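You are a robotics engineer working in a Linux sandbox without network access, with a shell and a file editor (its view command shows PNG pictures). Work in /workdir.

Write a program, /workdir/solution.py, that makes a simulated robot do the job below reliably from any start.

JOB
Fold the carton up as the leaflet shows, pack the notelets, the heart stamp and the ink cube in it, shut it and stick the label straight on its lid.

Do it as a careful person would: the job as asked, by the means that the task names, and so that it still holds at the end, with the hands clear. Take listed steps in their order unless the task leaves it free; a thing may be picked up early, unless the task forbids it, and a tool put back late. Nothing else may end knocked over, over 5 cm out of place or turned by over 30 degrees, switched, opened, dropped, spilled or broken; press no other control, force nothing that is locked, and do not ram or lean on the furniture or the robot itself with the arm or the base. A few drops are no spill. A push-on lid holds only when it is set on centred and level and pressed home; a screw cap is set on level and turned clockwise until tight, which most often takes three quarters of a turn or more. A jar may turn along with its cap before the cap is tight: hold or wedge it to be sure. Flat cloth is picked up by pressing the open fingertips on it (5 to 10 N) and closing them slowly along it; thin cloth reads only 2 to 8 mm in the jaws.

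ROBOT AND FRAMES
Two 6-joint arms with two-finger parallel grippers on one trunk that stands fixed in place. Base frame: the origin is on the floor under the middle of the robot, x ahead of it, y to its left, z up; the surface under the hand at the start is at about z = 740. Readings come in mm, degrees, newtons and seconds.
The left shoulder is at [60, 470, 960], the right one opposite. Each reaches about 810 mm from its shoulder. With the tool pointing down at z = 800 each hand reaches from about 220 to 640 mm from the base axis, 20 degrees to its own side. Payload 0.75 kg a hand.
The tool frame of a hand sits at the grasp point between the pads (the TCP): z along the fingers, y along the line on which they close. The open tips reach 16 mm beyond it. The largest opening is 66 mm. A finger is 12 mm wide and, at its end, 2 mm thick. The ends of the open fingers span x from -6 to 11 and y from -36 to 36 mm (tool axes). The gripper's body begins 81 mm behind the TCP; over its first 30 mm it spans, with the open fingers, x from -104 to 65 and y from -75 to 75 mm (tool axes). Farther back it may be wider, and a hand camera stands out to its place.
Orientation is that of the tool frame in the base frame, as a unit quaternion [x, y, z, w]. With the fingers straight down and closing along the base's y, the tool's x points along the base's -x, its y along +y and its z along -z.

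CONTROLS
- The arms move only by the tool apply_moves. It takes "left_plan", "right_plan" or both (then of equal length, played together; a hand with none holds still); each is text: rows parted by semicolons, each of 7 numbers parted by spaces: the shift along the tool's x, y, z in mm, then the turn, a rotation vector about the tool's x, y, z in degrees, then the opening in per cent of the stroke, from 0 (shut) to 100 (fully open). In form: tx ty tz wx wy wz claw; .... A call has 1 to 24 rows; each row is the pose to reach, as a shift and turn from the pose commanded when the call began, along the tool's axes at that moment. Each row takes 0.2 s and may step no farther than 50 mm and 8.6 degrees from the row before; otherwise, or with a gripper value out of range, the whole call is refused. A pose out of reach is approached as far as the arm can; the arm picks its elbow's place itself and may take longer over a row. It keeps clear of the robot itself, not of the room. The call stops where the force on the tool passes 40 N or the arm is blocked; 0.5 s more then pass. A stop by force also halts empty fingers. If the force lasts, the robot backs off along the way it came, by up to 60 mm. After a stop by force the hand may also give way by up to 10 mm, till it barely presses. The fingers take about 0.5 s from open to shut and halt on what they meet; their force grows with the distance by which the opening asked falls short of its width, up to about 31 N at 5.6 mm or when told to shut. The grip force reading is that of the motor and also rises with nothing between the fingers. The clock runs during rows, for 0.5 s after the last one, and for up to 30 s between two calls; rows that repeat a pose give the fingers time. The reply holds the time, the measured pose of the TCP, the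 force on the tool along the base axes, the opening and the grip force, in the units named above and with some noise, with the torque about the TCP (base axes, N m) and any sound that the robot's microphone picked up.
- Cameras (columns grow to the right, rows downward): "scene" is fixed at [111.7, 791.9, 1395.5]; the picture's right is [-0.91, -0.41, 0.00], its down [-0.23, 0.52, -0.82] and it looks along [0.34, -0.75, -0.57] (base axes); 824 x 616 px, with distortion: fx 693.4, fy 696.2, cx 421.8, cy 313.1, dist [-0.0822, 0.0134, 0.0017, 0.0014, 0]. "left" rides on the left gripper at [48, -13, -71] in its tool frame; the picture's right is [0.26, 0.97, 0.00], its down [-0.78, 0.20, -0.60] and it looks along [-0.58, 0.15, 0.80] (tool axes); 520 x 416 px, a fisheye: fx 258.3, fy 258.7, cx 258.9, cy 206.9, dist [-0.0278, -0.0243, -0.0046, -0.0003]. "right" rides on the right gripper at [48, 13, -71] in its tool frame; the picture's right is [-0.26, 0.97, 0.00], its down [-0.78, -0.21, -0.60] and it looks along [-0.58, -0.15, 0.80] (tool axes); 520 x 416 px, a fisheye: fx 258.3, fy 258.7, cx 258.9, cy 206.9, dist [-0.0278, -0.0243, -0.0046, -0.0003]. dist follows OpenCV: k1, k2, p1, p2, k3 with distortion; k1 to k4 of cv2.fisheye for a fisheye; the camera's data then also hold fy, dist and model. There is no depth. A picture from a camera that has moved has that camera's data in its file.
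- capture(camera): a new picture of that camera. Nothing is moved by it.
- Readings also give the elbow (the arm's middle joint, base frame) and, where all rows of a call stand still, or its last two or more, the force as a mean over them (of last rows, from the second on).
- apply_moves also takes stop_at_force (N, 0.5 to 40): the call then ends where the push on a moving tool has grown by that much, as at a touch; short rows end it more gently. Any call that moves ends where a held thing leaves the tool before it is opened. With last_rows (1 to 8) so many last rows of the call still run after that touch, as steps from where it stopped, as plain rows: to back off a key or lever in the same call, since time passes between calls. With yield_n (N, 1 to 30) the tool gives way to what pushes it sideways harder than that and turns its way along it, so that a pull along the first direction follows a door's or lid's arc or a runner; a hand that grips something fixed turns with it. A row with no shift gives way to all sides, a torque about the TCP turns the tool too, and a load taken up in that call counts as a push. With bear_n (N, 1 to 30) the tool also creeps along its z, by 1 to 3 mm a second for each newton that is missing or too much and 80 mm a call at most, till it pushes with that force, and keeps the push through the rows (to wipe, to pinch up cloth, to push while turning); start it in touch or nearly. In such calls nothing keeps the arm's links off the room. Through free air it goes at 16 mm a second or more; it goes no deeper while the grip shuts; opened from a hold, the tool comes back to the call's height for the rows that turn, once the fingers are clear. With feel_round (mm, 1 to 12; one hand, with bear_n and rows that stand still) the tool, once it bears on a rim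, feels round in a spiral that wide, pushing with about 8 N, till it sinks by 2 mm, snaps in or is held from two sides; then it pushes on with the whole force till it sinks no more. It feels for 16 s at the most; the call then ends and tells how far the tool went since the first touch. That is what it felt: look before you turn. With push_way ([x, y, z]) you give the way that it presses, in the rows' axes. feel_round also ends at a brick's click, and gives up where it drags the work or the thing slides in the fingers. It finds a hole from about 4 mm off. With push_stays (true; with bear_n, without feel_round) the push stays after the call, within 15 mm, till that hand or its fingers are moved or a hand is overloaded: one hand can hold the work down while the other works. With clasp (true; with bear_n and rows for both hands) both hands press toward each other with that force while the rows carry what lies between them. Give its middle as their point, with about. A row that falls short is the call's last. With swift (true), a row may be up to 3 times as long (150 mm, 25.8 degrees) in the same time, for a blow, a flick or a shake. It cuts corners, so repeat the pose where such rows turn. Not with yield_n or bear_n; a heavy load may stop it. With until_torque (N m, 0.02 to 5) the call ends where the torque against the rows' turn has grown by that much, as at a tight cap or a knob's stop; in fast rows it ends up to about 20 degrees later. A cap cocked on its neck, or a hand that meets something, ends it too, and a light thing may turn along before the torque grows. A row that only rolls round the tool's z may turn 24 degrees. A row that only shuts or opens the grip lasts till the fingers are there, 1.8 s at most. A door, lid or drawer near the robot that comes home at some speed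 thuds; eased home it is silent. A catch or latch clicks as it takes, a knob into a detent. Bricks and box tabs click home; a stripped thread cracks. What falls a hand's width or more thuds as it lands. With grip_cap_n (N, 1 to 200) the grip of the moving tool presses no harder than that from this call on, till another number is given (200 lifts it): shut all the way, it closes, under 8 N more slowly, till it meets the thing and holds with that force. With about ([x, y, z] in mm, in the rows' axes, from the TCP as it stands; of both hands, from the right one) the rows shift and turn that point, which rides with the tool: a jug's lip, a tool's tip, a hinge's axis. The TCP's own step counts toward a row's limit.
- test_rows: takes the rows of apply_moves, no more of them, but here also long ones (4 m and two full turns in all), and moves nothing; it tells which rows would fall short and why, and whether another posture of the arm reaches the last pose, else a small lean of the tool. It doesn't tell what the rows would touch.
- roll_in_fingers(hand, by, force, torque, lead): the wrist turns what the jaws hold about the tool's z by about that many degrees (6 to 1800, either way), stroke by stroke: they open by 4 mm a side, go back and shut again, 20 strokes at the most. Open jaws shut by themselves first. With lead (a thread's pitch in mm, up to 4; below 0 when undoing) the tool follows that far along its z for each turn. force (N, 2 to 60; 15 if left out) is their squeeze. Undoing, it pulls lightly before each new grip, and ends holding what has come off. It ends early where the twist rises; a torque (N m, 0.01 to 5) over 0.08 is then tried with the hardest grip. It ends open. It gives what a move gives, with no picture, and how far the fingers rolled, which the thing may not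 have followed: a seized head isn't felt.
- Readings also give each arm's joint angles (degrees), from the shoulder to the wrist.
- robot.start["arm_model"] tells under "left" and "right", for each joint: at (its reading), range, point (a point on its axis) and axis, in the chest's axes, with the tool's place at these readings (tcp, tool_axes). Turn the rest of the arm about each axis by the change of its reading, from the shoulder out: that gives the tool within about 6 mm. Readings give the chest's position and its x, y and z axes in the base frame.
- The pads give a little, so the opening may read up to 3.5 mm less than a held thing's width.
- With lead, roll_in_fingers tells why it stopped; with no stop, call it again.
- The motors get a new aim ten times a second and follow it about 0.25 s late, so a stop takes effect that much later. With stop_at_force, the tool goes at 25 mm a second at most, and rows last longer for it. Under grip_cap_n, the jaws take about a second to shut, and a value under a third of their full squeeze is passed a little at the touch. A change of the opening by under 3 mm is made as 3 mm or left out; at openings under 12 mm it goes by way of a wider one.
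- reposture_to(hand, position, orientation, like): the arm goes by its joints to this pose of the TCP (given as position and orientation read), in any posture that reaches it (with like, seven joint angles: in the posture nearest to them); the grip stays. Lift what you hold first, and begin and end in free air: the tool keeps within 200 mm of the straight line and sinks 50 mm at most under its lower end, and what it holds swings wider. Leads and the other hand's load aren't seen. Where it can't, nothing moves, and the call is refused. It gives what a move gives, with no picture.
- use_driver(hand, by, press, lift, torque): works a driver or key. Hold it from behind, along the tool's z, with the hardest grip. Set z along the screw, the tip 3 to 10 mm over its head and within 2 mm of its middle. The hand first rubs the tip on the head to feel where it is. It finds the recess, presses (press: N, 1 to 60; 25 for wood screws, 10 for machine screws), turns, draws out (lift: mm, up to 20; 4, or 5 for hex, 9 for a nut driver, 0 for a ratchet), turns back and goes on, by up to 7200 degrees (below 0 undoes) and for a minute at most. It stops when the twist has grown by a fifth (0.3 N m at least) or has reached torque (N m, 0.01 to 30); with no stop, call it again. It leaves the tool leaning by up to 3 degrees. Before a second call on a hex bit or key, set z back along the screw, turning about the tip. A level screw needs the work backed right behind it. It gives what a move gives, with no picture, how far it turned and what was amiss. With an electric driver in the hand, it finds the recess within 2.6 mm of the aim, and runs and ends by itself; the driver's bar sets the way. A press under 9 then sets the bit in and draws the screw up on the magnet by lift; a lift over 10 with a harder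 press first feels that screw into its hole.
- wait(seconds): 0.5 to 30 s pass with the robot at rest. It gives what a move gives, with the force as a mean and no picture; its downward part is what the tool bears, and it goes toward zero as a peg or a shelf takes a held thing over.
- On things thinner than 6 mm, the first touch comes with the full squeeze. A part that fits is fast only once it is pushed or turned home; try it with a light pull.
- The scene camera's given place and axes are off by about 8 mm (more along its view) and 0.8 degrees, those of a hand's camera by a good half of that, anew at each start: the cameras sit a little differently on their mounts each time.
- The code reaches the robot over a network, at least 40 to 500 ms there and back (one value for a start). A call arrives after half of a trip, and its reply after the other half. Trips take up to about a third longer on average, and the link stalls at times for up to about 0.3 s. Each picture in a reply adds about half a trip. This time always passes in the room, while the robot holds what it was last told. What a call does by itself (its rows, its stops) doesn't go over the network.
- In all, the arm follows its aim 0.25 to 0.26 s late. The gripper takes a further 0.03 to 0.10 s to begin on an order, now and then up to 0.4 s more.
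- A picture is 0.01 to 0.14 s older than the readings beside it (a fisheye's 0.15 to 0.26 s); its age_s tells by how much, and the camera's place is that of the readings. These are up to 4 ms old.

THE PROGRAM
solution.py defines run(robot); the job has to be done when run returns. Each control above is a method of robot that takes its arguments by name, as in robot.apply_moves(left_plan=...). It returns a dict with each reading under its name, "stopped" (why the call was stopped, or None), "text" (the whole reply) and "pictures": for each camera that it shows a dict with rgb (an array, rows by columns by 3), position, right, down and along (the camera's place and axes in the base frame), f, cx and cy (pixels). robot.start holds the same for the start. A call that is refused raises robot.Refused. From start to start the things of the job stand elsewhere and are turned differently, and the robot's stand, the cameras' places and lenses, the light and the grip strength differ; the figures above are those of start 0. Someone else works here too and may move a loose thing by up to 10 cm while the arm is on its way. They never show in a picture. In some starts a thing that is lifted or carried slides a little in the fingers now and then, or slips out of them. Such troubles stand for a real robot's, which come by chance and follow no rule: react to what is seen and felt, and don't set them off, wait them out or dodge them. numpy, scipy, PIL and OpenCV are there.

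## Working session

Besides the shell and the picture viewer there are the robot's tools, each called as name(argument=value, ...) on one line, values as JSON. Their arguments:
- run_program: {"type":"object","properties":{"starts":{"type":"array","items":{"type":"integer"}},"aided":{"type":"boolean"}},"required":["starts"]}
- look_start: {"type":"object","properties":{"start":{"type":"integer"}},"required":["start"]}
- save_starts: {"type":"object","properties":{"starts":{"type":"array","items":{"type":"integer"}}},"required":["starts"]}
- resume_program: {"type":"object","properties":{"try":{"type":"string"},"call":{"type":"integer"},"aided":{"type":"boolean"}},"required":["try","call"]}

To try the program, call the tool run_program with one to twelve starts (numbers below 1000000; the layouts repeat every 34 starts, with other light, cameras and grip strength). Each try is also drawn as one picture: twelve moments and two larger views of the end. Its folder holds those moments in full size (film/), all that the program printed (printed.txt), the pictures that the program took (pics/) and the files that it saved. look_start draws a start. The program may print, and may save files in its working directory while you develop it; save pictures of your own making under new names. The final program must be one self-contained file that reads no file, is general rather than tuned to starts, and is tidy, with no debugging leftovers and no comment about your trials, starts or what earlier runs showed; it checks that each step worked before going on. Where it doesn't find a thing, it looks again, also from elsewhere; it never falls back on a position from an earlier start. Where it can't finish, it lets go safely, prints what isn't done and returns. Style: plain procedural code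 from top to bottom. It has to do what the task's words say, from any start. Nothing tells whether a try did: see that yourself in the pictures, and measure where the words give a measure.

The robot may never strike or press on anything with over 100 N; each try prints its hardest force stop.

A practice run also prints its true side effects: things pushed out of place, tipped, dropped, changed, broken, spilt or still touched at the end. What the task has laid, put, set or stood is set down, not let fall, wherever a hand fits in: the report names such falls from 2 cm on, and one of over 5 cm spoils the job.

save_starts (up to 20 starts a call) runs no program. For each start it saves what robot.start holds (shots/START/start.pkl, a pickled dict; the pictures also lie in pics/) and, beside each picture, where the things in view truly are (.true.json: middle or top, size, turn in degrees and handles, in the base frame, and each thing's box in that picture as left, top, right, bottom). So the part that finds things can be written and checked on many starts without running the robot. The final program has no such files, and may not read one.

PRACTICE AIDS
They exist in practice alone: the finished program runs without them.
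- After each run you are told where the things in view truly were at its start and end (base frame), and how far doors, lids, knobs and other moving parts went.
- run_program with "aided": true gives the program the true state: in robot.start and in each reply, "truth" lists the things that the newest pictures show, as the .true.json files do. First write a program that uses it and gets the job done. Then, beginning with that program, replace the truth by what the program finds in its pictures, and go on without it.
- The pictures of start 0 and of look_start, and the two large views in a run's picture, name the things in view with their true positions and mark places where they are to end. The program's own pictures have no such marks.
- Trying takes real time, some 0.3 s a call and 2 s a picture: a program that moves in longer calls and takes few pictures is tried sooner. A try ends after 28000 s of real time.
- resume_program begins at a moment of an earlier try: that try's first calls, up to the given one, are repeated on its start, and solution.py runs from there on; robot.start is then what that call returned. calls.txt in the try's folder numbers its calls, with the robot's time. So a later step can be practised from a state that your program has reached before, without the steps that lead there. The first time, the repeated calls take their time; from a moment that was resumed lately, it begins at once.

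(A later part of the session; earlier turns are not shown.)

```bash
cd /workdir/f; cat e.py dbg.py
```

```text
# ---------------------------------------------------------------- the first look round

# Views as (mm ahead, mm to the hand's own side, height, lean to that side, lean ahead, the camera's side)
HIGH_VIEWS = [(-20, 110, 280, 0, 0, -90), (0, 130, 170, 15, 0, 0), (-20, 70, 160, 22, -12, -50)]
LOW_VIEWS = [(0, 40, 60, 22, 12, -55), (0, 30, 60, 28, -10, 50), (-10, 20, 60, 18, 30, 0)]
ASIDE = (-10, 310, 290, 0, 0, -90)


def view_pose(h, view, x=350, y=0):
    s, (ahead, aside, z, du, dv, az) = SIDE[h], view
    return over(x + ahead, y - s * aside, z, tilt(s * du, dv, 90 - s * (90 - az)))


def stand_aside(h):
    travel(h, view_pose(h, ASIDE))


def take_views(views, x=350, y=0):
    """Pictures from both hands in turn, while the other stands aside."""
    pics = []
    for h in HANDS:
        for pose in [view_pose(h, view, x, y) for view in views]:
            if is_free(h, pose):
                travel(h, pose)
                pics.append(look(h))
        stand_aside(h)
    return pics


def map_things(pics):
    for pic in pics:
        pic['pose'] = camera_pose(pic['hand'], pic['q'])
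    map_table(pics)
    for name in SIZE:
        search(name, pics)


def survey():
    """Find everything on the table, and measure the arms and the cameras on the flat blank."""
    pics, fitted, places = [], [], []
    for h in sorted(HANDS, key=lambda h: -abs(now(h)[0][1])):
        stand_aside(h)
        pics.append(look(h))
    pics += take_views(HIGH_VIEWS)
    for pic in pics:
        place = search_place(pic, {})[0]
        if place is not None and fit_rim(pic, place):
            fitted.append(pic)
            places.append(place)
    if min(sum(pic['hand'] == h for pic in fitted) for h in HANDS) < 2:
        raise Failed('the flat carton is not seen well')
    groups = [(np.median(places, 0), fitted)]
    place, misfit = calibrate(groups)
    if misfit > 2.5:
        raise Failed('the pictures of the flat carton do not agree')
    S['place'] = place
    map_things(pics)
    for pic in take_views(LOW_VIEWS, np.clip(place[0], 320, 400), np.clip(place[1], -80, 80)):
        found = search_place(pic, {}, place)[0]
        if found is not None and fit_rim(pic, found):
            if np.linalg.norm(found - place) > 14:
                place = found
                groups.append((place, []))
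            groups[-1][1].append(pic)
    S['place'], misfit = calibrate(groups)
    if misfit > 2.5:
        raise Failed('the pictures of the flat carton do not agree')
    map_things(pics)


# ---------------------------------------------------------------- watching the carton

def parked(h):
    return at(SIDE[h] * 190, 0, 150, tilt(SIDE[h] * 10, 0, own(h)), 100)


def front_view(h):
    return at(SIDE[h] * 150, -30, 130, tilt(SIDE[h] * 8, 0, -90), 100)


def visit(h, pose):
    """Travel to a view, unless the hand is about there or cannot be; True if it is there."""
    p, R = aim(h)
    if np.linalg.norm(p - pose[0]) < 25 and np.linalg.norm(to_vec(R.T @ pose[1])) < 8:
        return True
    for view in (pose, back(pose, 0, 50), (pose[0] + [50, 0, 20],) + pose[1:], (pose[0] + [-50, -SIDE[h] * 50, 20],) + pose[1:]):
        if is_free(h, view, 10):
            travel(h, view)
            return True
    return False


def observe(h, view=parked):
    """Look at the carton with one hand and update its place and angles; returns how far it has moved."""
    before = S['place']
    for pose in (view and view(h), front_view(h) if view is parked else parked(h), view_pose(h, HIGH_VIEWS[0])):
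        if pose and not visit(h, pose):
            continue
        pic = look(h)
        fit = track([pic], before, S['angles'], S['unsure'])
        if fit[2] < 0.75 or np.linalg.norm(fit[0] - before) > 12:
            found = search_place(pic, S['angles'], before)[0]
            if found is not None:
                fit = max(fit, track([pic], found, S['angles'], S['unsure']), key=lambda fit: fit[2])
        if fit[2] > 0.55:
            S['place'], S['angles'] = fit[:2]
            return np.linalg.norm((S['place'] - before) * [1, 1, 1.5])
    raise Failed('the carton does not look as it should')


# ---------------------------------------------------------------- holding the carton down and dragging it

def on_flap(h):
    return at(SIDE[h] * 143, 0, 4, tilt(SIDE[h] * 20, 0, own(h)), 100)


def on_base(h):
    return at(SIDE[h] * 17, -8, 4, tilt(SIDE[h] * 17, 0, 90 + SIDE[h] * 68), 0)


def on_side(h):
    """The fingers astride a side wall; once the carton is packed they lean away from where the tuck flap will swing."""
    v, z, lean = (-12, 35, -33) if len(S['packed']) == 3 else (-10, 32, -25)
    return at(SIDE[h] * 73, v, z, tilt(0, lean, -90), 60)


def on_wall(h):
    return at(SIDE[h] * 32, -46, 32, tilt(SIDE[h] * 15, 0, own(h)), 50)


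def on_outer(h):
    """The shut fingertips on a flat outer wall, with the hand turned to suit the arm and not the carton."""
    origin, M = frame(S['place'])
    x, y, _ = origin + SIDE[h] * 112 * M[:, 0]
    return opened(over(x, y, 2.5, tilt(SIDE[h] * 15, np.clip((340 - x) / 8, -20, 15), own(h))), 0)


def on_floor(h):
    return at(SIDE[h] * 15, 0, 2.5, tilt(SIDE[h] * 12, 0, own(h)), 100 if max(S['angles']['front'], S['angles']['back']) < 20 else 66)


def on_floor_across(h):
    return at(0, 0, 2.5, tilt(0, 12 if S['place'][0] < 330 else -8, -90), 100)


def on_lid(h):
    return at(0, 0, 51, tilt(SIDE[h] * 5, 0, own(h)), 100)


def on_board(h):
    """The shut fingertips on a free part of the parts board, well away from the carton."""
    (centre, R, half), carton = S['things']['board'], cKDTree(carton_points())
    spots = sorted(product((-52, 52), (-115, -45, 45, 115)), key=lambda spot: 2 * abs(spot[1]) - carton.query(centre + R @ [*spot, half[2]])[0])
    for x, y, _ in (centre + R @ [*spot, 0] for spot in spots):
        for lean in (0, 20):
            pose = opened(over(x, y, BOARD[2] + 2, tilt(0, -lean, -90)), 0)
            if is_free(h, back(pose, 0, 8), 7) and is_free(h, back(pose, 25, 50), 7):
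                return pose
    raise Failed('there is no room for a finger on the parts board')


CLAMPS = (on_side, on_wall)


def touch(h, spot, force):
    """Bring a hand to a spot, watched by the other if that is free, and push down or clamp there."""
    if not S['holds']:
        visit(OTHER[h], parked(OTHER[h]))
    travel(h, back(spot(h), 25, 50))
    if not S['holds'] and observe(OTHER[h]) > 15:
        raise Failed('the carton has been moved')
    S['holds'][h], pose = spot, spot(h)
    go(h, back(pose, 0, 8), step=25, rest=0)
    go(h, pose, step=4, rest=0)
    if spot in CLAMPS:
        go(h, opened(pose, 0), rest=3, grip_cap_n=20)
        if spot is on_side and not 2 < opening(h) < 10:
            raise Failed('the side wall is not between the fingers')
    press(h, [0, 0, -force], shares=(0.25, 0.5, 0.75, 1))


def release():
    """Take the hands that hold the carton off it."""
    holds, S['holds'] = S['holds'], {}
    for h, spot in holds.items():
        press(h, [0, 0, 2])
        pose = now(h) + (55 if spot in CLAMPS else S['grip'][h],)
        if spot in CLAMPS:
            path = [back(pose, distance) for distance in (0, 0, 0, 8, 18, 32, 45)]
            path += [(path[-1][0] + SIDE[h] * aside * frame(S['place'])[1][:, 0],) + pose[1:] for aside in (15, 35)]
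        else:
            path = [back(pose, 0, z) for z in (5, 12, 30, 60)]
        follow({h: path}, rest=0, grip_cap_n=200)
    for h in holds:
        visit(h, parked(h))


def drag_ways():
    """The ways {hand: spot} to take hold of the carton for dragging it, and whether each can also turn it."""
    angles = S['angles']
    floors = [on_floor, on_floor_across] if angles['back'] < 20 else [on_floor]
    if angles['lid'] > 75:
        return [({h: on_lid}, False) for h in HANDS]
    if min(angles['left top'], angles['right top']) > 80:
        return [({h: spot}, True) for spot in CLAMPS for h in HANDS]
    if angles['front'] > 80:
        return [({h: on_wall}, True) for h in HANDS] + [({h: on_floor}, False) for h in HANDS]
    if box_gap(carton_points(), *S['things']['board']).min() < 4:
        return [({'left': spot, 'right': on_board}, False) for spot in floors + [on_outer]]
    return [(dict.fromkeys(HANDS, on_outer), True)] + [({h: spot}, False) for spot in floors for h in HANDS]


def drag(goal, way):
    """Slide the carton to a place."""
    release()
    forces = {h: {on_side: 1, on_wall: 1, on_lid: 8, on_board: 18}.get(spot, 11) for h, spot in way.items()}
    for h, spot in way.items():
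        touch(h, spot, forces[h])
    for h in set(HANDS) - set(way):
        stand_aside(h)
    move, paths, push = goal - S['place'], {}, {}
    n = int(max(np.linalg.norm(move[:2]) / 12, abs(move[2]) / 3)) + 2
    turns, shifts = carried(S['place'] + np.outer(np.arange(1, n + 1) / n, move))
    for h in (h for h in way if way[h] is not on_board):
        p, R = now(h)
        paths[h] = [(M @ p + t, M @ R, S['grip'][h]) for M, t in zip(turns, shifts)]
        taut = SIDE[h] * 0.2 * frame(goal)[1][:, 0] * (way[h] is on_outer)
        push[h] = forces[h] * (0.3 * unit(paths[h][-1][0] - p + 1e-6) + taut - [0, 0, 1]), TIP
    follow(paths, push=push)
    S['place'] = goal
    release()
    observe(next(iter(way)))


# ---------------------------------------------------------------- choosing where the carton lies for a step

def carried(places):
    """The turns and shifts that take the carton from where it is to each of these places."""
    origin, M = frame(S['place'])
    turns = Rot.from_rotvec(places[:, 2:] * [0, 0, 1], degrees=True).as_matrix() @ M.T
    return turns, np.c_[places[:, :2], np.full(len(places), TABLE)] - turns @ origin


def joint_ease(needs, places):
    """For each place of the carton, the degrees that the joints have to spare on these paths [(hand, poses)]."""
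    turns, shifts = carried(places)
    ease = []
    for h, path in needs:
        p, R = [np.array([pose[k] for pose in path]) for k in (0, 1)]
        q, spare = postures(h, p @ turns.transpose(0, 2, 1) + shifts[:, None], turns[:, None] @ R)
        jump = abs(np.diff(q, axis=1)).max((1, 2), initial=0)
        ease.append(np.minimum(np.minimum(spare - 1.5, q[..., 4] / 2 - 4).min(1), 100 - jump))
    return np.min(ease, 0)


def hand_ease(needs, place):
    """The millimetres that the hands have to spare to the things round the carton, with the carton at this place."""
    (turn,), (shift,) = carried(place[None])
    balls = np.vstack([hand_at(h, pose) for h, path in needs for pose in path])
    return (clearance(balls[:, :3] @ turn.T + shift) - balls[:, 3]).min() - 4


def price(ease):
    return 20 * np.exp(-np.maximum(ease, -30) / 3)


def drag_plans():
    """The places that the carton may be dragged to, its own first, and for each the effort and the way of holding it."""
    yaws = np.r_[S['place'][2], np.arange(-130, -49, 10)]
    places = np.vstack([S['place'], np.stack(np.meshgrid(np.arange(260, 481, 12.0), np.arange(-200, 201, 16.0), yaws), -1).reshape(-1, 3)])
    ways, efforts = [way for way in drag_ways() if not set(way[0]) & set(S['load'])], []
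    for way, turns in ways:
        needs = holding(way)
        ease = joint_ease(needs, places)
        ease = np.minimum(ease, min(ease[0], hand_ease(needs, places[0])))
        efforts.append(price(2 * ease) + (3 if turns else np.where(places[:, 2] == yaws[0], 4, np.inf)))
    effort = np.min(efforts, 0) + np.linalg.norm((places - places[0]) * [1, 1, 2], axis=1) / 120
    return places, np.r_[0, effort[1:]], [ways[k][0] for k in np.argmin(efforts, 0)]


def holding(way):
    return [(h, [spot(h), back(spot(h), 25, 50)]) for h, spot in way.items() if spot is not on_board]


def best_place(needs, places, effort, ways, gap=2):
    """The cost of doing these paths at the best of the places, with this gap round the carton, and the number of that place."""
    joints, points, best = joint_ease(needs, places), carton_points()[::4], (np.inf, None)
    touching = (clearance(points) < 2).sum()
    for i in np.argsort(price(joints) + effort):
        if price(joints[i]) + effort[i] >= min(best[0], 200):
            break
        turns, shifts = carried(S['place'] + np.outer([0.15, 0.3, 0.5, 0.75, 1], places[i] - S['place']))
        moved = points @ turns.transpose(0, 2, 1) + shifts[:, None]
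        ease = min(joints[i], clearance(moved[-1]).min() - gap, moved[-1][moved[-1][:, 2] < TABLE + 5, 0].min() - S['table edge'] + 12)
        if price(ease) + effort[i] < best[0]:
            total = price(min(ease, hand_ease(needs + holding(ways[i] if i else {}), places[i]))) + effort[i]
            if total < best[0] and (clearance(moved) < 2).sum(1).max() <= touching + 1:
                best = total, i
    return best


def arrange(options, needs, extra=lambda option: 0):
    """Of several ways to do a step, pick the easiest and drag the carton to where it can be done; needs(option) gives its paths."""
    for attempt in range(5):
        (places, effort, ways), best = drag_plans(), (200, None, None)
        effort[1:] += 2 * attempt
        for option in sorted(options, key=extra):
            if extra(option) < best[0]:
                cost, i = best_place(needs(option), places, effort, ways)
                best = min(best, (cost + extra(option), i, option), key=lambda plan: plan[0])
        cost, i, option = best
        if cost > 14 and attempt == 0:
            # First bring the carton to where it has room and can be turned.
            turning = dict.fromkeys(HANDS, on_outer) if S['angles']['front'] < 80 else drag_ways()[0][0]
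            i = best_place(holding(turning), places, effort / 4, ways, 14)[1] or i
        if i is None:
            break
        if i == 0:
            return option
        drag(places[i], ways[i])
    raise Failed('the carton cannot be brought to a place with room for this')


def carry(h, path):
    """Take a loaded hand to the start of path() over the carton, with the other hand watching whether that has moved."""
    for _ in range(3):
        if joint_ease([(h, path())], S['place'][None])[0] < 0 or hand_ease([(h, path())], S['place']) < -2:
            arrange([h], lambda h: [(h, path())])
        visit(OTHER[h], parked(OTHER[h]))
        travel(h, path()[0])
        if observe(OTHER[h]) < 8:
            return
    raise Failed('the carton does not lie still')


def prepare(hands, paths, spot):
    """Arrange the carton for one of these hands to follow its paths while the other holds it at a spot; returns the working hand."""
    holds = {h: {OTHER[h]: spot} for h in hands}
    h = arrange(hands, lambda h: [(h, path) for path in paths(h)] + holding(holds[h]), lambda h: 2 * (S['holds'] != holds[h]))
    if S['holds'] != holds[h]:
        release()
        touch(OTHER[h], spot, 5 if spot is on_side else 21)
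    return h


# ---------------------------------------------------------------- development aids
import pickle, os, sys, time
np.set_printoptions(precision=1, suppress=True, linewidth=220)
HIGH = 100; MOCK = False; RESUME = None; STOP = 99; TRUE = {}; LOG = []; QUIET = False
def short(n): return ''.join(w[0] for w in n.split()) if ' ' in n else n[:2]
def long_name(n): return n[7:].replace(' wall top',' top').replace(' lid wing',' wing').replace(' wall','').replace(' flap','')
def true_place(truth):
    T={t['name']:t for t in truth or []}
    K={'carton':(0,0),'carton front wall':(0,-46),'carton back wall':(0,46),'carton left outer wall':(-75.7,0),'carton right outer wall':(75.7,0)}
    N=[n for n in T if n in K]
    if 'carton' not in T and len(N)<2: return None
    if 'carton' in T and len(N)<3: return np.r_[T['carton']['centre'][:2],T['carton']['yaw']]
    A=np.array([K[n] for n in N],float);B=np.array([T[n].get('pivot',T[n]['centre'])[:2] for n in N])
    a=(A-A.mean(0))@[1,1j];b=(B-B.mean(0))@[1,1j];yaw=np.angle((b*a.conj()).sum())
    if 'carton' in T: yaw=np.radians(T['carton']['yaw']+np.clip((np.degrees(yaw)-T['carton']['yaw']+180)%360-180,-.5,.5))
    c=B.mean(0)@[1,1j]-np.exp(1j*yaw)*(A.mean(0)@[1,1j])
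    return np.array([c.real,c.imag,np.degrees(yaw)])
class Spy:
    def __init__(s,robot): s.r=robot;s.start=robot.start;s.Refused=robot.Refused;s.n=0;s.truth=robot.start.get('truth');s.t=0
    def __getattr__(s,name):
        f=getattr(s.r,name)
        def g(**kw):
            r=f(**kw);s.n+=1;s.truth=r.get('truth');s.t=r.get('time',s.t)
            TRUE.update({t['name']:t for t in s.truth or []})
            if not MOCK and 'left_position' in r and S.get('offset'):
                old=S['reply'];S['reply']=r;o,M=frame(S['place'])
                say('   %d %s %s'%(s.n,[fr.f_code.co_name for fr in frames()][::-1][-3:],' '.join('%s%s e%s w%.1f g%.0f f%s'%(h[0],local(h),M.T@(now(h)[0]+now(h)[1]@TIP-aim(h)[0]-aim(h)[1]@TIP),opening(h),r[h+'_grip_force'],np.array(r[h+'_ft_force']).round()) for h in HANDS if local(h)[2]<HIGH))+' '+' '.join('%s=%.0f'%(short(long_name(t['name'])),t['now']) for t in s.truth or [] if 'now' in t and t['name'].startswith('carton') and abs(t['now'])>3),False);S['reply']=old
            for k in r:
                if not k.startswith(('left_','right_','chest','left joints','right joints')) and k not in('text','time','truth','pictures','taken','stops so far') and r[k]: say('   NOTE %d %s %s'%(s.n,k,str(r[k])[:150]),k!='heard' or r[k]!='click')
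            return r
        return g
def frames():
    f=sys._getframe(2)
    while f:
        if f.f_code.co_name not in('g','send','follow','wrapped','<module>','insist','run','_run','<lambda>') and f.f_globals is globals(): yield f
        f=f.f_back
_print=print
def say(text,loud=True):
    if loud: _print(text)
    if not MOCK:
        with open('log.txt','a') as f: f.write(text+'\n')
TROUBLES=[0,3]
def print(*a):
    say(' '.join(map(str,a)))
    if a[0]=='Trouble:' and not MOCK:
        TROUBLES[0]+=1
        if TROUBLES[0]>=TROUBLES[1]: raise SystemExit
_track,_observe,_insist,_run,_spot_thing,_calibrate,_best_place,_drag,_look,_label_in_hand,_slid,_find_top=track,observe,insist,run,spot_thing,calibrate,best_place,drag,look,label_in_hand,slid,find_top
LAST={}
def track(pics,place,angles,unsure):
    fit=_track(pics,place,angles,unsure);LAST['q']=fit[2]
    pickle.dump(dict(pic={k:v for k,v in pics[0].items() if k not in('rgb','pink','light','card','hidden','small')},place=place,angles=angles,unsure=unsure,fit=fit,truth=S['robot'].truth),open('trk_%d.pkl'%S['robot'].n,'wb'))
    return fit
def look(h):
    pic=_look(h);pic['n']=S['robot'].n;return pic
def observe(h,*a):
    if MOCK:
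        view=a[0] if a else parked
        if view: visit(h,view(h))
        look(h);return 0
    try: return _observe(h,*a)
    finally:
        t=S['robot'].truth or [];p=true_place(t);T={long_name(x['name']):x['now'] for x in t if 'now' in x and x['name'].startswith('carton')}
        bad={k for k in T if k in S['angles'] and abs(T[k]-S['angles'][k])>7}
        e=None if p is None else S['place']-p
        say(' [%d] %s q%.2f %s e%s %s'%(S['robot'].n,h[0],LAST.get('q',0),S['place'].round().astype(int),e,' '.join('%s %.0f/%.0f'%(short(k),S['angles'][k],T.get(k,np.nan)) for k in NAMES if k in S['unsure'] or k in bad)),not QUIET or LAST.get('q',0)<.7 or bool(bad&set(S['unsure'])))
def spot_thing(pic,name,*a):
    ok=_spot_thing(pic,name,*a)
    if ok and name in TRUE: say('   spot %s %.2f e%s'%(name,LAST['like'],(S['things'][name][0]-TRUE[name]['centre'])),bool(a))
    elif not ok: say('   no %s %.2f [%d]'%(name,LAST['like'],pic['n']),bool(a))
    return ok
def find_top(pic,name,z,low,high):
    if MOCK: return np.r_[(np.array(low)+high)/2,z,S['place'][2]],.9
    r=_find_top(pic,name,z,low,high);LAST['like']=r[1];say('   top %s %s %.2f [%d] true %s'%(name,r[0],r[1],pic['n'],{k:TRUE[name].get(k) for k in('centre','yaw','tilt')} if name in TRUE else ''),False)
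    pickle.dump(dict(pic={k:v for k,v in pic.items() if k not in('rgb','pink','light','card','hidden','small')},args=(name,z,low,high),r=r),open('top_%d_%s.pkl'%(pic['n'],name[:3]),'wb'));return r
def calibrate(groups):
    r=_calibrate(groups);p=true_place(list(TRUE.values()))
    print('   cal',[len(g[1]) for g in groups],'misfit %.1f'%r[1],r[0],'e',None if p is None else r[0]-p);return r
def best_place(*a):
    r=_best_place(*a);LAST.setdefault('costs',[]).append(r[0]);return r
def drag(goal,way):
    print('   drag',S['place'].round(),'->',goal.round(),' '.join(h[0]+':'+f.__name__[3:] for h,f in way.items()),'cost %.0f'%min(LAST['costs']));LAST['costs']=[];_drag(goal,way)
def label_in_hand(h,style):
    r=_label_in_hand(h,style) if not MOCK else (style,0,57);print('   in hand',style,r,'%.2f'%LAST.get('like',0));return r
def slid(h,name,style):
    r=_slid(h,name,style);print('   slid',style,r,'%.2f'%LAST.get('like',0));return r
COUNT=[0]
def insist(step,*a):
    k=COUNT[0];COUNT[0]+=1;R=S['robot']
    if RESUME and k<RESUME[1]: return
    if k>=STOP: raise SystemExit
    if not MOCK: pickle.dump(dict({key:v for key,v in S.items() if key not in('robot','reply','holds')},n=R.n,holds={h:f.__name__ for h,f in S['holds'].items()},reply={key:v for key,v in S['reply'].items() if key!='pictures'}),open('mark_%d.pkl'%k,'wb'))
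    t0=time.process_time();LAST['costs']=[];n0=R.n;TROUBLES[0]=0
    if not MOCK: print('#%d'%k,step.__name__,*a,'call',R.n,'t %.0f'%R.t)
    _insist(step,*a)
    if MOCK: print('#%d'%k,step.__name__,*a,'t %.0f'%R.t,'cpu %.0f'%(time.process_time()-t0),'cost %.0f'%min(LAST['costs'][-2:] or [0]),list(S['holds']))
_begin=begin
def begin(robot):
    _begin(robot) if not RESUME else S.update(robot=robot)
    if RESUME:
        st=pickle.load(open('/workdir/runs/%s/mark_%d.pkl'%RESUME,'rb'));robot.n=st.pop('n');S.update(st)
        if 'hold' in st: S['holds']=dict([st['hold']] if st['hold'] else [])
        S['holds']={h:globals()[f] for h,f in S['holds'].items()}
def run(robot):
    if MOCK: exec(open('/workdir/f/fake.py').read(),globals())
    try: _run(Spy(robot))
    except SystemExit: pass
    if not MOCK: print('end call',S['robot'].n,'t %.0f'%S['robot'].t)
_width_for=width_for
def width_for(h,t):
    r=_width_for(h,t);say('   width for %d: %.1f now %.1f'%(t,r,opening(h)),False);return r
```

```bash
cd /workdir/f; sed -n 1,400p g.py
```

```text
# ---------------------------------------------------------------- bending panels

def chain(name):
    """The hinges from the base out to a panel."""
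    return [] if name == 'base' else chain(PANELS[name][0]) + [name]


def angles_of(name):
    return tuple(S['angles'][hinge] for hinge in chain(name))


def clamped(grip, mark, width=0):
    """The pose that clamps a panel. A grip is (hand, panel, u, v on the blank); a mark is the hinges' angles and the hand's slant."""
    h, name, u, v = grip
    s = SIDE[h]
    R, t = fold(dict(zip(chain(name), mark)))[name]
    tool = R @ axes(-rot('z', s * mark[-1]) @ np.r_[PANELS[name][2], 0], [0, 0, s])
    return at(*(R @ [s * u, v, 0] + t), tool, width / 0.66, TIP - [0, s * max(width, CARD) / 2, 0])


def bend_path(grip, marks):
    start = opened(clamped(grip, marks[0]), 36)
    return [back(start, 50), start] + sweep(clamped, grip, marks, 30)


def clamp(grip, mark, width, force):
    """Come in over a panel's free edge and shut the fingers on it."""
    h, pose = grip[0], opened(clamped(grip, mark), width)
    travel(h, back(pose, 50))
    go(h, pose, step=18, rest=0)
    go(h, opened(pose, 0), rest=3, grip_cap_n=force)


def close_under(grip, mark):
    """Shut the fingers on a panel while the one under it stays where it is."""
    follow({grip[0]: [clamped(grip, mark, width) for width in (32, 24, 16, 8, 0)]}, rest=3, grip_cap_n=14)


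def let_go(grip, mark, width, distance=50):
    h, pose = grip[0], opened(clamped(grip, mark), width)
    S['angles'].update(zip(chain(grip[1]), mark))
    go(h, pose, rest=2, grip_cap_n=200)
    go(h, back(pose, distance), rest=0)


def overbend(grip, marks, seconds, **options):
    """Swing a clamped panel through the marks, give the crease time at the farthest, and let it go at the last."""
    farthest = np.argmax([max(mark[:-1]) for mark in marks])
    follow({grip[0]: sweep(clamped, grip, marks[:farthest + 1], 7)}, rest=0, **options)
    wait(seconds)
    follow({grip[0]: sweep(clamped, grip, marks[farthest:], 8)})
    let_go(grip, marks[-1], 20)


def pinch_path(h, edge, v, roll):
    s = SIDE[h]
    return [finger_at(s * (edge + 5), v, 0, tilt(0, 0, -90), [s, 0, 0], 66), finger_at(s * (edge - 57), v, 0, tilt(-s * roll, 0, -90), [-s, 0, 0], 66)]


def pinch(h, edge, v, roll, lean):
    """Catch a flat flap's edge with the outer fingertip and bend the flap up by rolling the hand about the inner one."""
    s, R = SIDE[h], tilt(SIDE[h] * lean, 0, -90)
    start, inward = finger_at(s * (edge + 5), v, 0, R, [s, 0, 0], 66), [-s, 0, 0]
    travel(h, back(start, 0, 70))
    go(h, back(start, 0, 7), step=30, rest=0)
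    go(h, start, step=3.6, push={h: ([0, 0, -9], TIP)}, rest=0)
    press(h, [0, 0, -18], pad(R, inward, 24), (0.75, 1))
    send({h: [opened(S['command'][h], 42)] * 5}, grip_cap_n=11)
    width, S['joints'][h] = opening(h) + 1, read_joints(h)
    pivot, R = pad(R, inward, width), frame(S['place'])[1].T @ now(h)[1]
    spot, rolled = local(h, pivot), R
    if width > 50:
        path = [at(*spot, rot('y', -s * roll * t) @ R, 42 / 0.66, pad(R, inward, width - 3 * t * t)) for t in np.arange(1, 6) / 5]
        follow({h: path}, push={h: ([0, 0, -18], pivot)}, rest=0)
        rolled = rot('y', -s * roll) @ R
        if opening(h) > 46:
            wait(3)
    caught = opening(h) > 46
    ends = [(4, rolled, min(100, (opening(h) + 3) / 0.66)), (8, rolled, 100), (50, rolled, 100), (80, R, 100)]
    go(h, *[at(*(spot + [0, 0, z]), tool, grip, pivot) for z, tool, grip in ends], turn=7, rest=0, grip_cap_n=200)
    return caught


def lift_edge(h, names, edge, v, roll):
    """Pinch a flat flap until its edge stands high enough for a finger to get under it."""
    caught = False
    for lean in (2.0, 2.6, 1.5, 3.2, 2.0):
        if sum(S['angles'][name] for name in names) > (6 if caught else 14):
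            return
        caught = pinch(h, edge, v, roll, lean)
        S['angles'][names[-1]] += 16 * caught
        observe(h, None)
    raise Failed('the edge of the %s does not come up' % names[-1])


# ---------------------------------------------------------------- the front and back walls

WALLS = {'front': (93, -71, [(0, 55, -10), (60, 42, -35), (90, 10, -62), (124, -5, -62), (82, 0, -75)]),
         'back': (99, 71, [(0, 55, 20), (50, 45, 42), (85, 15, 60), (104, 0, 60), (62, 0, 56)])}


def wall_plan(h, wall):
    """The grip on a wall's ear, the marks that raise the wall by it, and the way of the finger that scoops the ear up."""
    u, v, marks = WALLS[wall]
    grip = (h, '%s %s ear' % (h, wall), u, v)
    end = clamped(grip, marks[0], 40)
    R = frame(S['place'])[1].T @ end[1]
    return grip, marks, [finger_at(SIDE[h] * u, v * 72 / 71, z, R, [0, 0, -1], 40) for u, z in ((125, 60), (122, 4.5), (106, 4))] + [end]


def wall_paths(h, wall):
    grip, marks, scoop = wall_plan(h, wall)
    return [pinch_path(h, 114.5, grip[3] * 66 / 71, 32), scoop + sweep(clamped, grip, marks, 30) + [back(clamped(grip, marks[-1], 20), 50)]]


def raise_wall(wall):
    h = prepare(HANDS, lambda h: wall_paths(h, wall), on_flap)
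    ear = '%s %s ear' % (h, wall)
    S['unsure'] = {wall: (0, 90), ear: (-10, 45)}
    for _ in range(3):
        observe(h)
        if S['angles'][wall] > 40:
            return
        lift_edge(h, [ear], 114.5, WALLS[wall][1] * 66 / 71, 32)
        grip, marks, scoop = wall_plan(h, wall)
        travel(h, scoop[0])
        go(h, scoop[1], step=25, rest=0)
        go(h, *scoop[2:], step=6, rest=0)
        close_under(grip, marks[0])
        follow({h: sweep(clamped, grip, marks[:3], 6)}, rest=0)
        overbend(grip, marks[2:], 5, grip_cap_n=200)
        S['angles'].update({wall: marks[-1][0] - 8, ear: 8})
    raise Failed('the %s wall does not stay up' % wall)


def back_plan(h, goal=157):
    marks = [angles_of('lid'), (90, 0), (125, -35), (goal, 90 - goal), (102, -34), (92, -35)]
    return (h, 'lid', 48, 142), [mark + (-48,) for mark in marks]


def set_back_wall():
    """Press the back wall far over by the lid, so that it springs back to upright."""
    h = prepare(HANDS, lambda h: [bend_path(*back_plan(h))], on_flap)
    S['unsure'] = {'back': (30, 110), 'lid': (-50, 20), 'left back ear': (-45, 20), 'right back ear': (-45, 20)}
    for goal in (157, 161, 165):
        observe(h)
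        if S['angles']['back'] > 82:
            return
        grip, marks = back_plan(h, goal)
        clamp(grip, marks[0], 46, 200)
        follow({h: sweep(clamped, grip, marks[:2], 6)}, rest=0)
        press(h, [0, 0, -6])
        top, force = local(h)[2], 12
        follow({h: sweep(clamped, grip, marks[1:3], 8)}, rest=0, push={h: ([0, 0, -7], TIP)})
        follow({h: sweep(clamped, grip, marks[2:4], 8)}, push={h: ([0, 0, -force], TIP)})
        for _ in range(3):
            angle = 180 - np.degrees(np.arcsin(np.clip(1 - (top - local(h)[2]) / 50, 0, 1)))
            force += np.clip(0.9 * (goal - angle), -5, 6)
            follow({h: [aim(h) + (0,)] * 4}, push={h: ([0, 0, -force], TIP)})
        follow({h: sweep(clamped, grip, marks[3:5], 9)})
        let_go(grip, marks[5], 46, 70)
        S['angles'].update({'back': 89, 'left back ear': -33, 'right back ear': -33})
    raise Failed('the back wall does not stay upright')


def on_front(h, mark):
    """The shut fingertips on the outer face of the front wall, at the wall's angle."""
    R, t = fold({'front': mark[0]})['front']
    return at(*(R @ [SIDE[h] * 30, -84, -1.5] + t), tilt(SIDE[h] * 15, -14, own(h)), 0)


def set_front_wall():
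    """Press the front wall far over with a fingertip, so that it springs back to upright."""
    h = prepare(HANDS, lambda h: [sweep(on_front, h, [[20], [153]], 30)], on_flap)
    S['unsure'] = {'front': (40, 110), 'left front ear': (-30, 20), 'right front ear': (-30, 20)}
    for goal in (153, 157, 161):
        observe(h)
        start, M = S['angles']['front'] - 24, frame(S['place'])[1]
        if S['angles']['front'] > 82:
            return
        travel(h, back(on_front(h, [start]), 0, 60))
        go(h, on_front(h, [start]), step=20, rest=0)
        follow({h: sweep(on_front, h, [[start], [125]], 9)}, push={h: (M @ [0, 1.5, 0], TIP)}, rest=0)
        way, force = M @ unit([0, 0.45, -1.9]), 9
        follow({h: sweep(on_front, h, [[125], [goal]], 7.5)}, push={h: (force * way, TIP)})
        for _ in range(2):
            _, v, z = local(h)
            force += np.clip(0.9 * (goal - 1 - np.degrees(np.arctan2(z - CARD / 2, -46 - v))), -5, 6)
            follow({h: [aim(h) + (0,)] * 4}, push={h: (force * way, TIP)})
        follow({h: sweep(on_front, h, [[goal], [68]], 11)}, rest=0)
        go(h, back(aim(h), 0, 30), rest=0)
        S['angles'].update({'front': 89, 'left front ear': -15, 'right front ear': -15})
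    raise Failed('the front wall does not stay upright')


# ---------------------------------------------------------------- the ears, the wings and the tuck flap

def flap_plan(h, name):
    """The grip on a flap and the marks that bend it far enough to stay folded."""
    *parents, angle = start = angles_of(name)
    if name == 'tuck':
        wall = parents[0]
        return (h, name, 28, 208), [mark + (-22,) for mark in (start, (wall, -35, max(angle, 55)), (wall, -75, 115), (wall, -48, 66))]
    if name.endswith('wing'):
        first = start + (np.interp(parents[1], [-40, 0], [45, 70]),)
        return (h, name, 97, 152), [first] + [(parents[0], 0, a, 73) for a in (max(angle, 30), 148, 90)]
    if 'back' in name:
        return (h, name, 101, 69), [start + (np.interp(angle, [-30, 45], [56, 73]),), (90, max(angle, 45), 73), (90, 150, 81), (90, 92, 78)]
    # The hand leans away from the lid while its motor swings past it.
    first = start + (np.interp(angle, [20, 70], [-83, -95]),)
    return (h, name, 99, -69), [first, (90, max(angle, 75), -95), (90, 110, -95), (90, 150, -85), (90, 110, -95), (90, 92, -95)]


def fold_flap(name):
    hands, ear = HANDS if name == 'tuck' else name.split()[:1], name.endswith('ear')
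    h = prepare(hands, lambda h: [bend_path(*flap_plan(h, name))], on_flap if ear else on_side)
    S['unsure'] = {name: (-45, 110)} if ear else {'lid': (-55, 15), name: (-15, 100)}
    for _ in range(3):
        observe(h)
        if S['angles'][name] > (48 if name == 'tuck' else 70):
            return
        grip, marks = flap_plan(h, name)
        clamp(grip, marks[0], 30 if ear else 38, 14)
        overbend(grip, marks, 4)
        S['angles'].update({name: 62, 'lid': -37} if name == 'tuck' else {name: 85})
    raise Failed('the %s does not stay folded' % name)


# ---------------------------------------------------------------- the side walls

def side_plan(h):
    """The grip on a side flap, the marks that raise it, and the way of the finger that curls its end up."""
    s, grip = SIDE[h], (h, h + ' inner', 156, 0)
    marks = [(8, 11, 48, 0), (45, 8, 22, 0), (93, 3, 4, 0), (41, 3, 6, 0)]
    way = [(192, 60, 8), (192, 12, 8), (189, 2, 9), (177, 2, 9), (166, 20, 12), (151, 36, 16), (143, 39, 19)]
    return grip, marks, [finger_at(s * u, 0, z, tilt(s * lean, 0, -90), [s, 0, 0], 40) for u, z, lean in way] + [clamped(grip, marks[0], 40)]


def side_paths(h):
    grip, marks, curl = side_plan(h)
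    return [pinch_path(h, 181, 6, 28), curl + sweep(clamped, grip, marks, 30) + [back(clamped(grip, marks[-1], 20), 50)]]


def raise_side(h):
    prepare([h], side_paths, on_base)
    S['unsure'] = {h + ' outer': (0, 70), h + ' inner': (0, 45)}
    for _ in range(3):
        observe(h, front_view)
        if S['angles'][h + ' outer'] > 28:
            return
        lift_edge(h, chain(h + ' inner'), 181, 6, 28)
        grip, marks, curl = side_plan(h)
        travel(h, curl[0])
        go(h, curl[1], step=25, rest=0)
        go(h, *curl[2:], step=6, rest=0)
        close_under(grip, marks[0])
        overbend(grip, marks, 3)
    raise Failed('the %s side does not stay up' % h)


def on_inner(h, mark, off=0):
    """The inner fingertip on the outer face of an inner wall. A mark is the side's two angles, the lean, the opening and how far out it touches."""
    s, (outer, inner, lean, width, out) = SIDE[h], mark
    R, t = fold({h + ' outer': outer, h + ' top': inner / 2, h + ' inner': inner / 2})[h + ' inner']
    tool = tilt(s * lean, -8, -90)
    return at(*(R @ [s * (130.6 + out), 0, -off] + t), tool, width / 0.66, pad(tool, [-s, 0, 0], width + np.interp(outer + inner, [150, 190], [4, 0])))


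def roll_marks(h):
    outer, top, inner = angles_of(h + ' inner')
    inner += top
    marks = [(88, 40, 25, 38, 26), (90, 90, 22, 39, 29), (90, 113, 18, 36, 33), (90, 145, 12, 27, 32), (90, 160, 6, 19, 30)]
    if inner < 35:
        return [(outer, inner, 32, 38, 26)] + marks
    return [(outer, inner, 26, 44, 28), (90, max(inner, 90), 20, 38, 31)] + [mark for mark in marks[2:] if mark[1] > inner + 10]


def roll_path(h):
    marks = roll_marks(h)
    start = on_inner(h, marks[0], 16)
    return [back(start, 15, 40), start] + sweep(on_inner, h, marks, 11)


def latch(h):
    """Squeeze a rolled side wall flat while easing it up, then press it down until its tabs click."""
    s, R, z = SIDE[h], tilt(0, -8, -90), 21
    go(h, at(s * 69.5, 0, z, R, 15 / 0.66), step=4)
    for width in (11.8, 8.6, 5.2):
        for _ in range(4):
            z += 2
            follow({h: [at(s * (76.6 - max(width, 6) / 2), 0, z - d, R, width / 0.66) for d in (2, 1, 0)]}, push={h: ([0, 0, 5], TIP)})
            if opening(h) < max(width + 1.5, 6.2):
                break
    pose, S['joints'][h] = opened(now(h), 2.9), read_joints(h)
    follow({h: [pose]}, rest=3)
    for depth in (3, 6, 9, 12, 15):
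        follow({h: [back(pose, 0, d - depth) for d in (1.5, 0)]}, push={h: ([0, 0, -14], TIP)})
        if S['clicked']:
            break
    press(h, [0, 0, 0])


def roll_side(h):
    prepare([h], lambda h: [roll_path(h)], on_base)
    S['unsure'] = {h + ' outer': (20, 95), h + ' inner': (-40, 100)}
    for _ in range(3):
        observe(h, front_view)
        outer, top, inner = angles_of(h + ' inner')
        if outer > 80 and top + inner > 150:
            S['angles'].update(dict.fromkeys(chain(h + ' inner'), 90))
            return
        path = roll_path(h)
        travel(h, path[0])
        go(h, path[1], step=15, rest=0)
        follow({h: path[2:]}, rest=0)
        S['clicked'] = False
        for _ in range(3):
            if not S['clicked']:
                latch(h)
        send({h: [opened(S['command'][h], 40)] * 3})
        go(h, back(now(h), 55), rest=0)
        S['angles'].update(zip(chain(h + ' inner'), (90, 90, 90) if S['clicked'] else (60, 50, 50)))
    raise Failed('the %s inner wall does not click home' % h)


# ---------------------------------------------------------------- packing

SLOTS = {'left': (-26, 4), 'back': (26, 20.5), 'front': (26, -18.5)}
PADS = TIP - [0, 0, 7]


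def view_thing(h, name):
    """Find a thing anew and look at it from close by."""
    if name not in S['things']:
        search(name)
    x, y, z = S['things'][name][0]
    for lean in (0, 15, 30):
        pose = over(x - 25, y, z - TABLE + 85, tilt(0, -lean, -90))
        if is_free(h, pose):
            travel(h, pose)
            spot_again(h, name)
            return
    raise Failed('the %s is out of reach' % name)


def slot_of(name):
    """The notelets lie on the left; of the two cubes, the one that is farther off goes to the back."""
    if name == 'notelets':
        return SLOTS['left']
    first = [other for other in S['packed'] if other not in (name, 'notelets')]
    return SLOTS['front' if first else 'back']


def put_pose(name, style):
    return at(*slot_of(name), CARD + 12, tilt(0, -style[0], style[1]), (SIZE[name][0] + 8) / 0.66, PADS)


def put_path(name, style):
    return [back(put_pose(name, style), 62), put_pose(name, style)]


def take_pose(name, style):
    """A style is the hand's lean and its camera's side in the carton, and how the thing is turned there."""
    centre, R, half = S['things'][name]
    R = R @ rot('z', style[2]) @ tilt(0, -style[0], style[1])
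    return centre + [0, 0, 12 - half[2]] - R @ PADS, R, 100


def grasp_cost(h, name, style):
    take, put = take_pose(name, style), put_pose(name, style)
    balls, inside = hand_at(h, take), hand_at(h, put)
    others = np.min([box_gap(balls[:, :3], *thing) for key, thing in S['things'].items() if key not in (name, 'board')], 0)
    walls = carton_points()
    walls = cKDTree(walls[walls[:, 2] > TABLE + 3])
    q, spare = postures(h, np.array([take[0], back(take, 0, 50)[0]]), np.array([take[1]] * 2))
    ease = min(spare.min() - 1.5, q[:, 4].min() - 8, (np.minimum(others, walls.query(balls[:, :3])[0]) - balls[:, 3]).min() - 2,
               (walls.query(inside[:, :3])[0] - inside[:, 3]).min())
    return price(ease) + style[0] / 20 + abs(q[0] - postures(h, *put[:2])[0]).max() / 100


def take(h, name):
    view_thing(h, name)
    turns = (0, 180) if name == 'notelets' else (0, 90, 180, 270)
    costs = {style: grasp_cost(h, name, style) for style in product(range(0, 36, 5), (-90, 90), turns)}
    style = arrange(costs, lambda style: [(h, put_path(name, style))], costs.get)
    travel(h, back(take_pose(name, style), 0, 45))
    if spot_again(h, name) > 12:
        raise Failed('the %s has been moved' % name)
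    style = min([style[:2] + (turn,) for turn in turns], key=lambda style: np.linalg.norm(take_pose(name, style)[1] - aim(h)[1]))
    pose = take_pose(name, style)
    go(h, back(pose, 0, 25), pose, step=15)
    settle(h, 1.5, 2)
    go(h, opened(pose, 0), rest=4, grip_cap_n=20)
    if not -5 < opening(h) - SIZE[name][0] < 3:
        raise Failed('the %s is not well between the fingers' % name)
    S['load'][h] = name, style, pose
    del S['things'][name]
    go(h, back(pose, 0, 40)[:2], step=15, rest=0)
```

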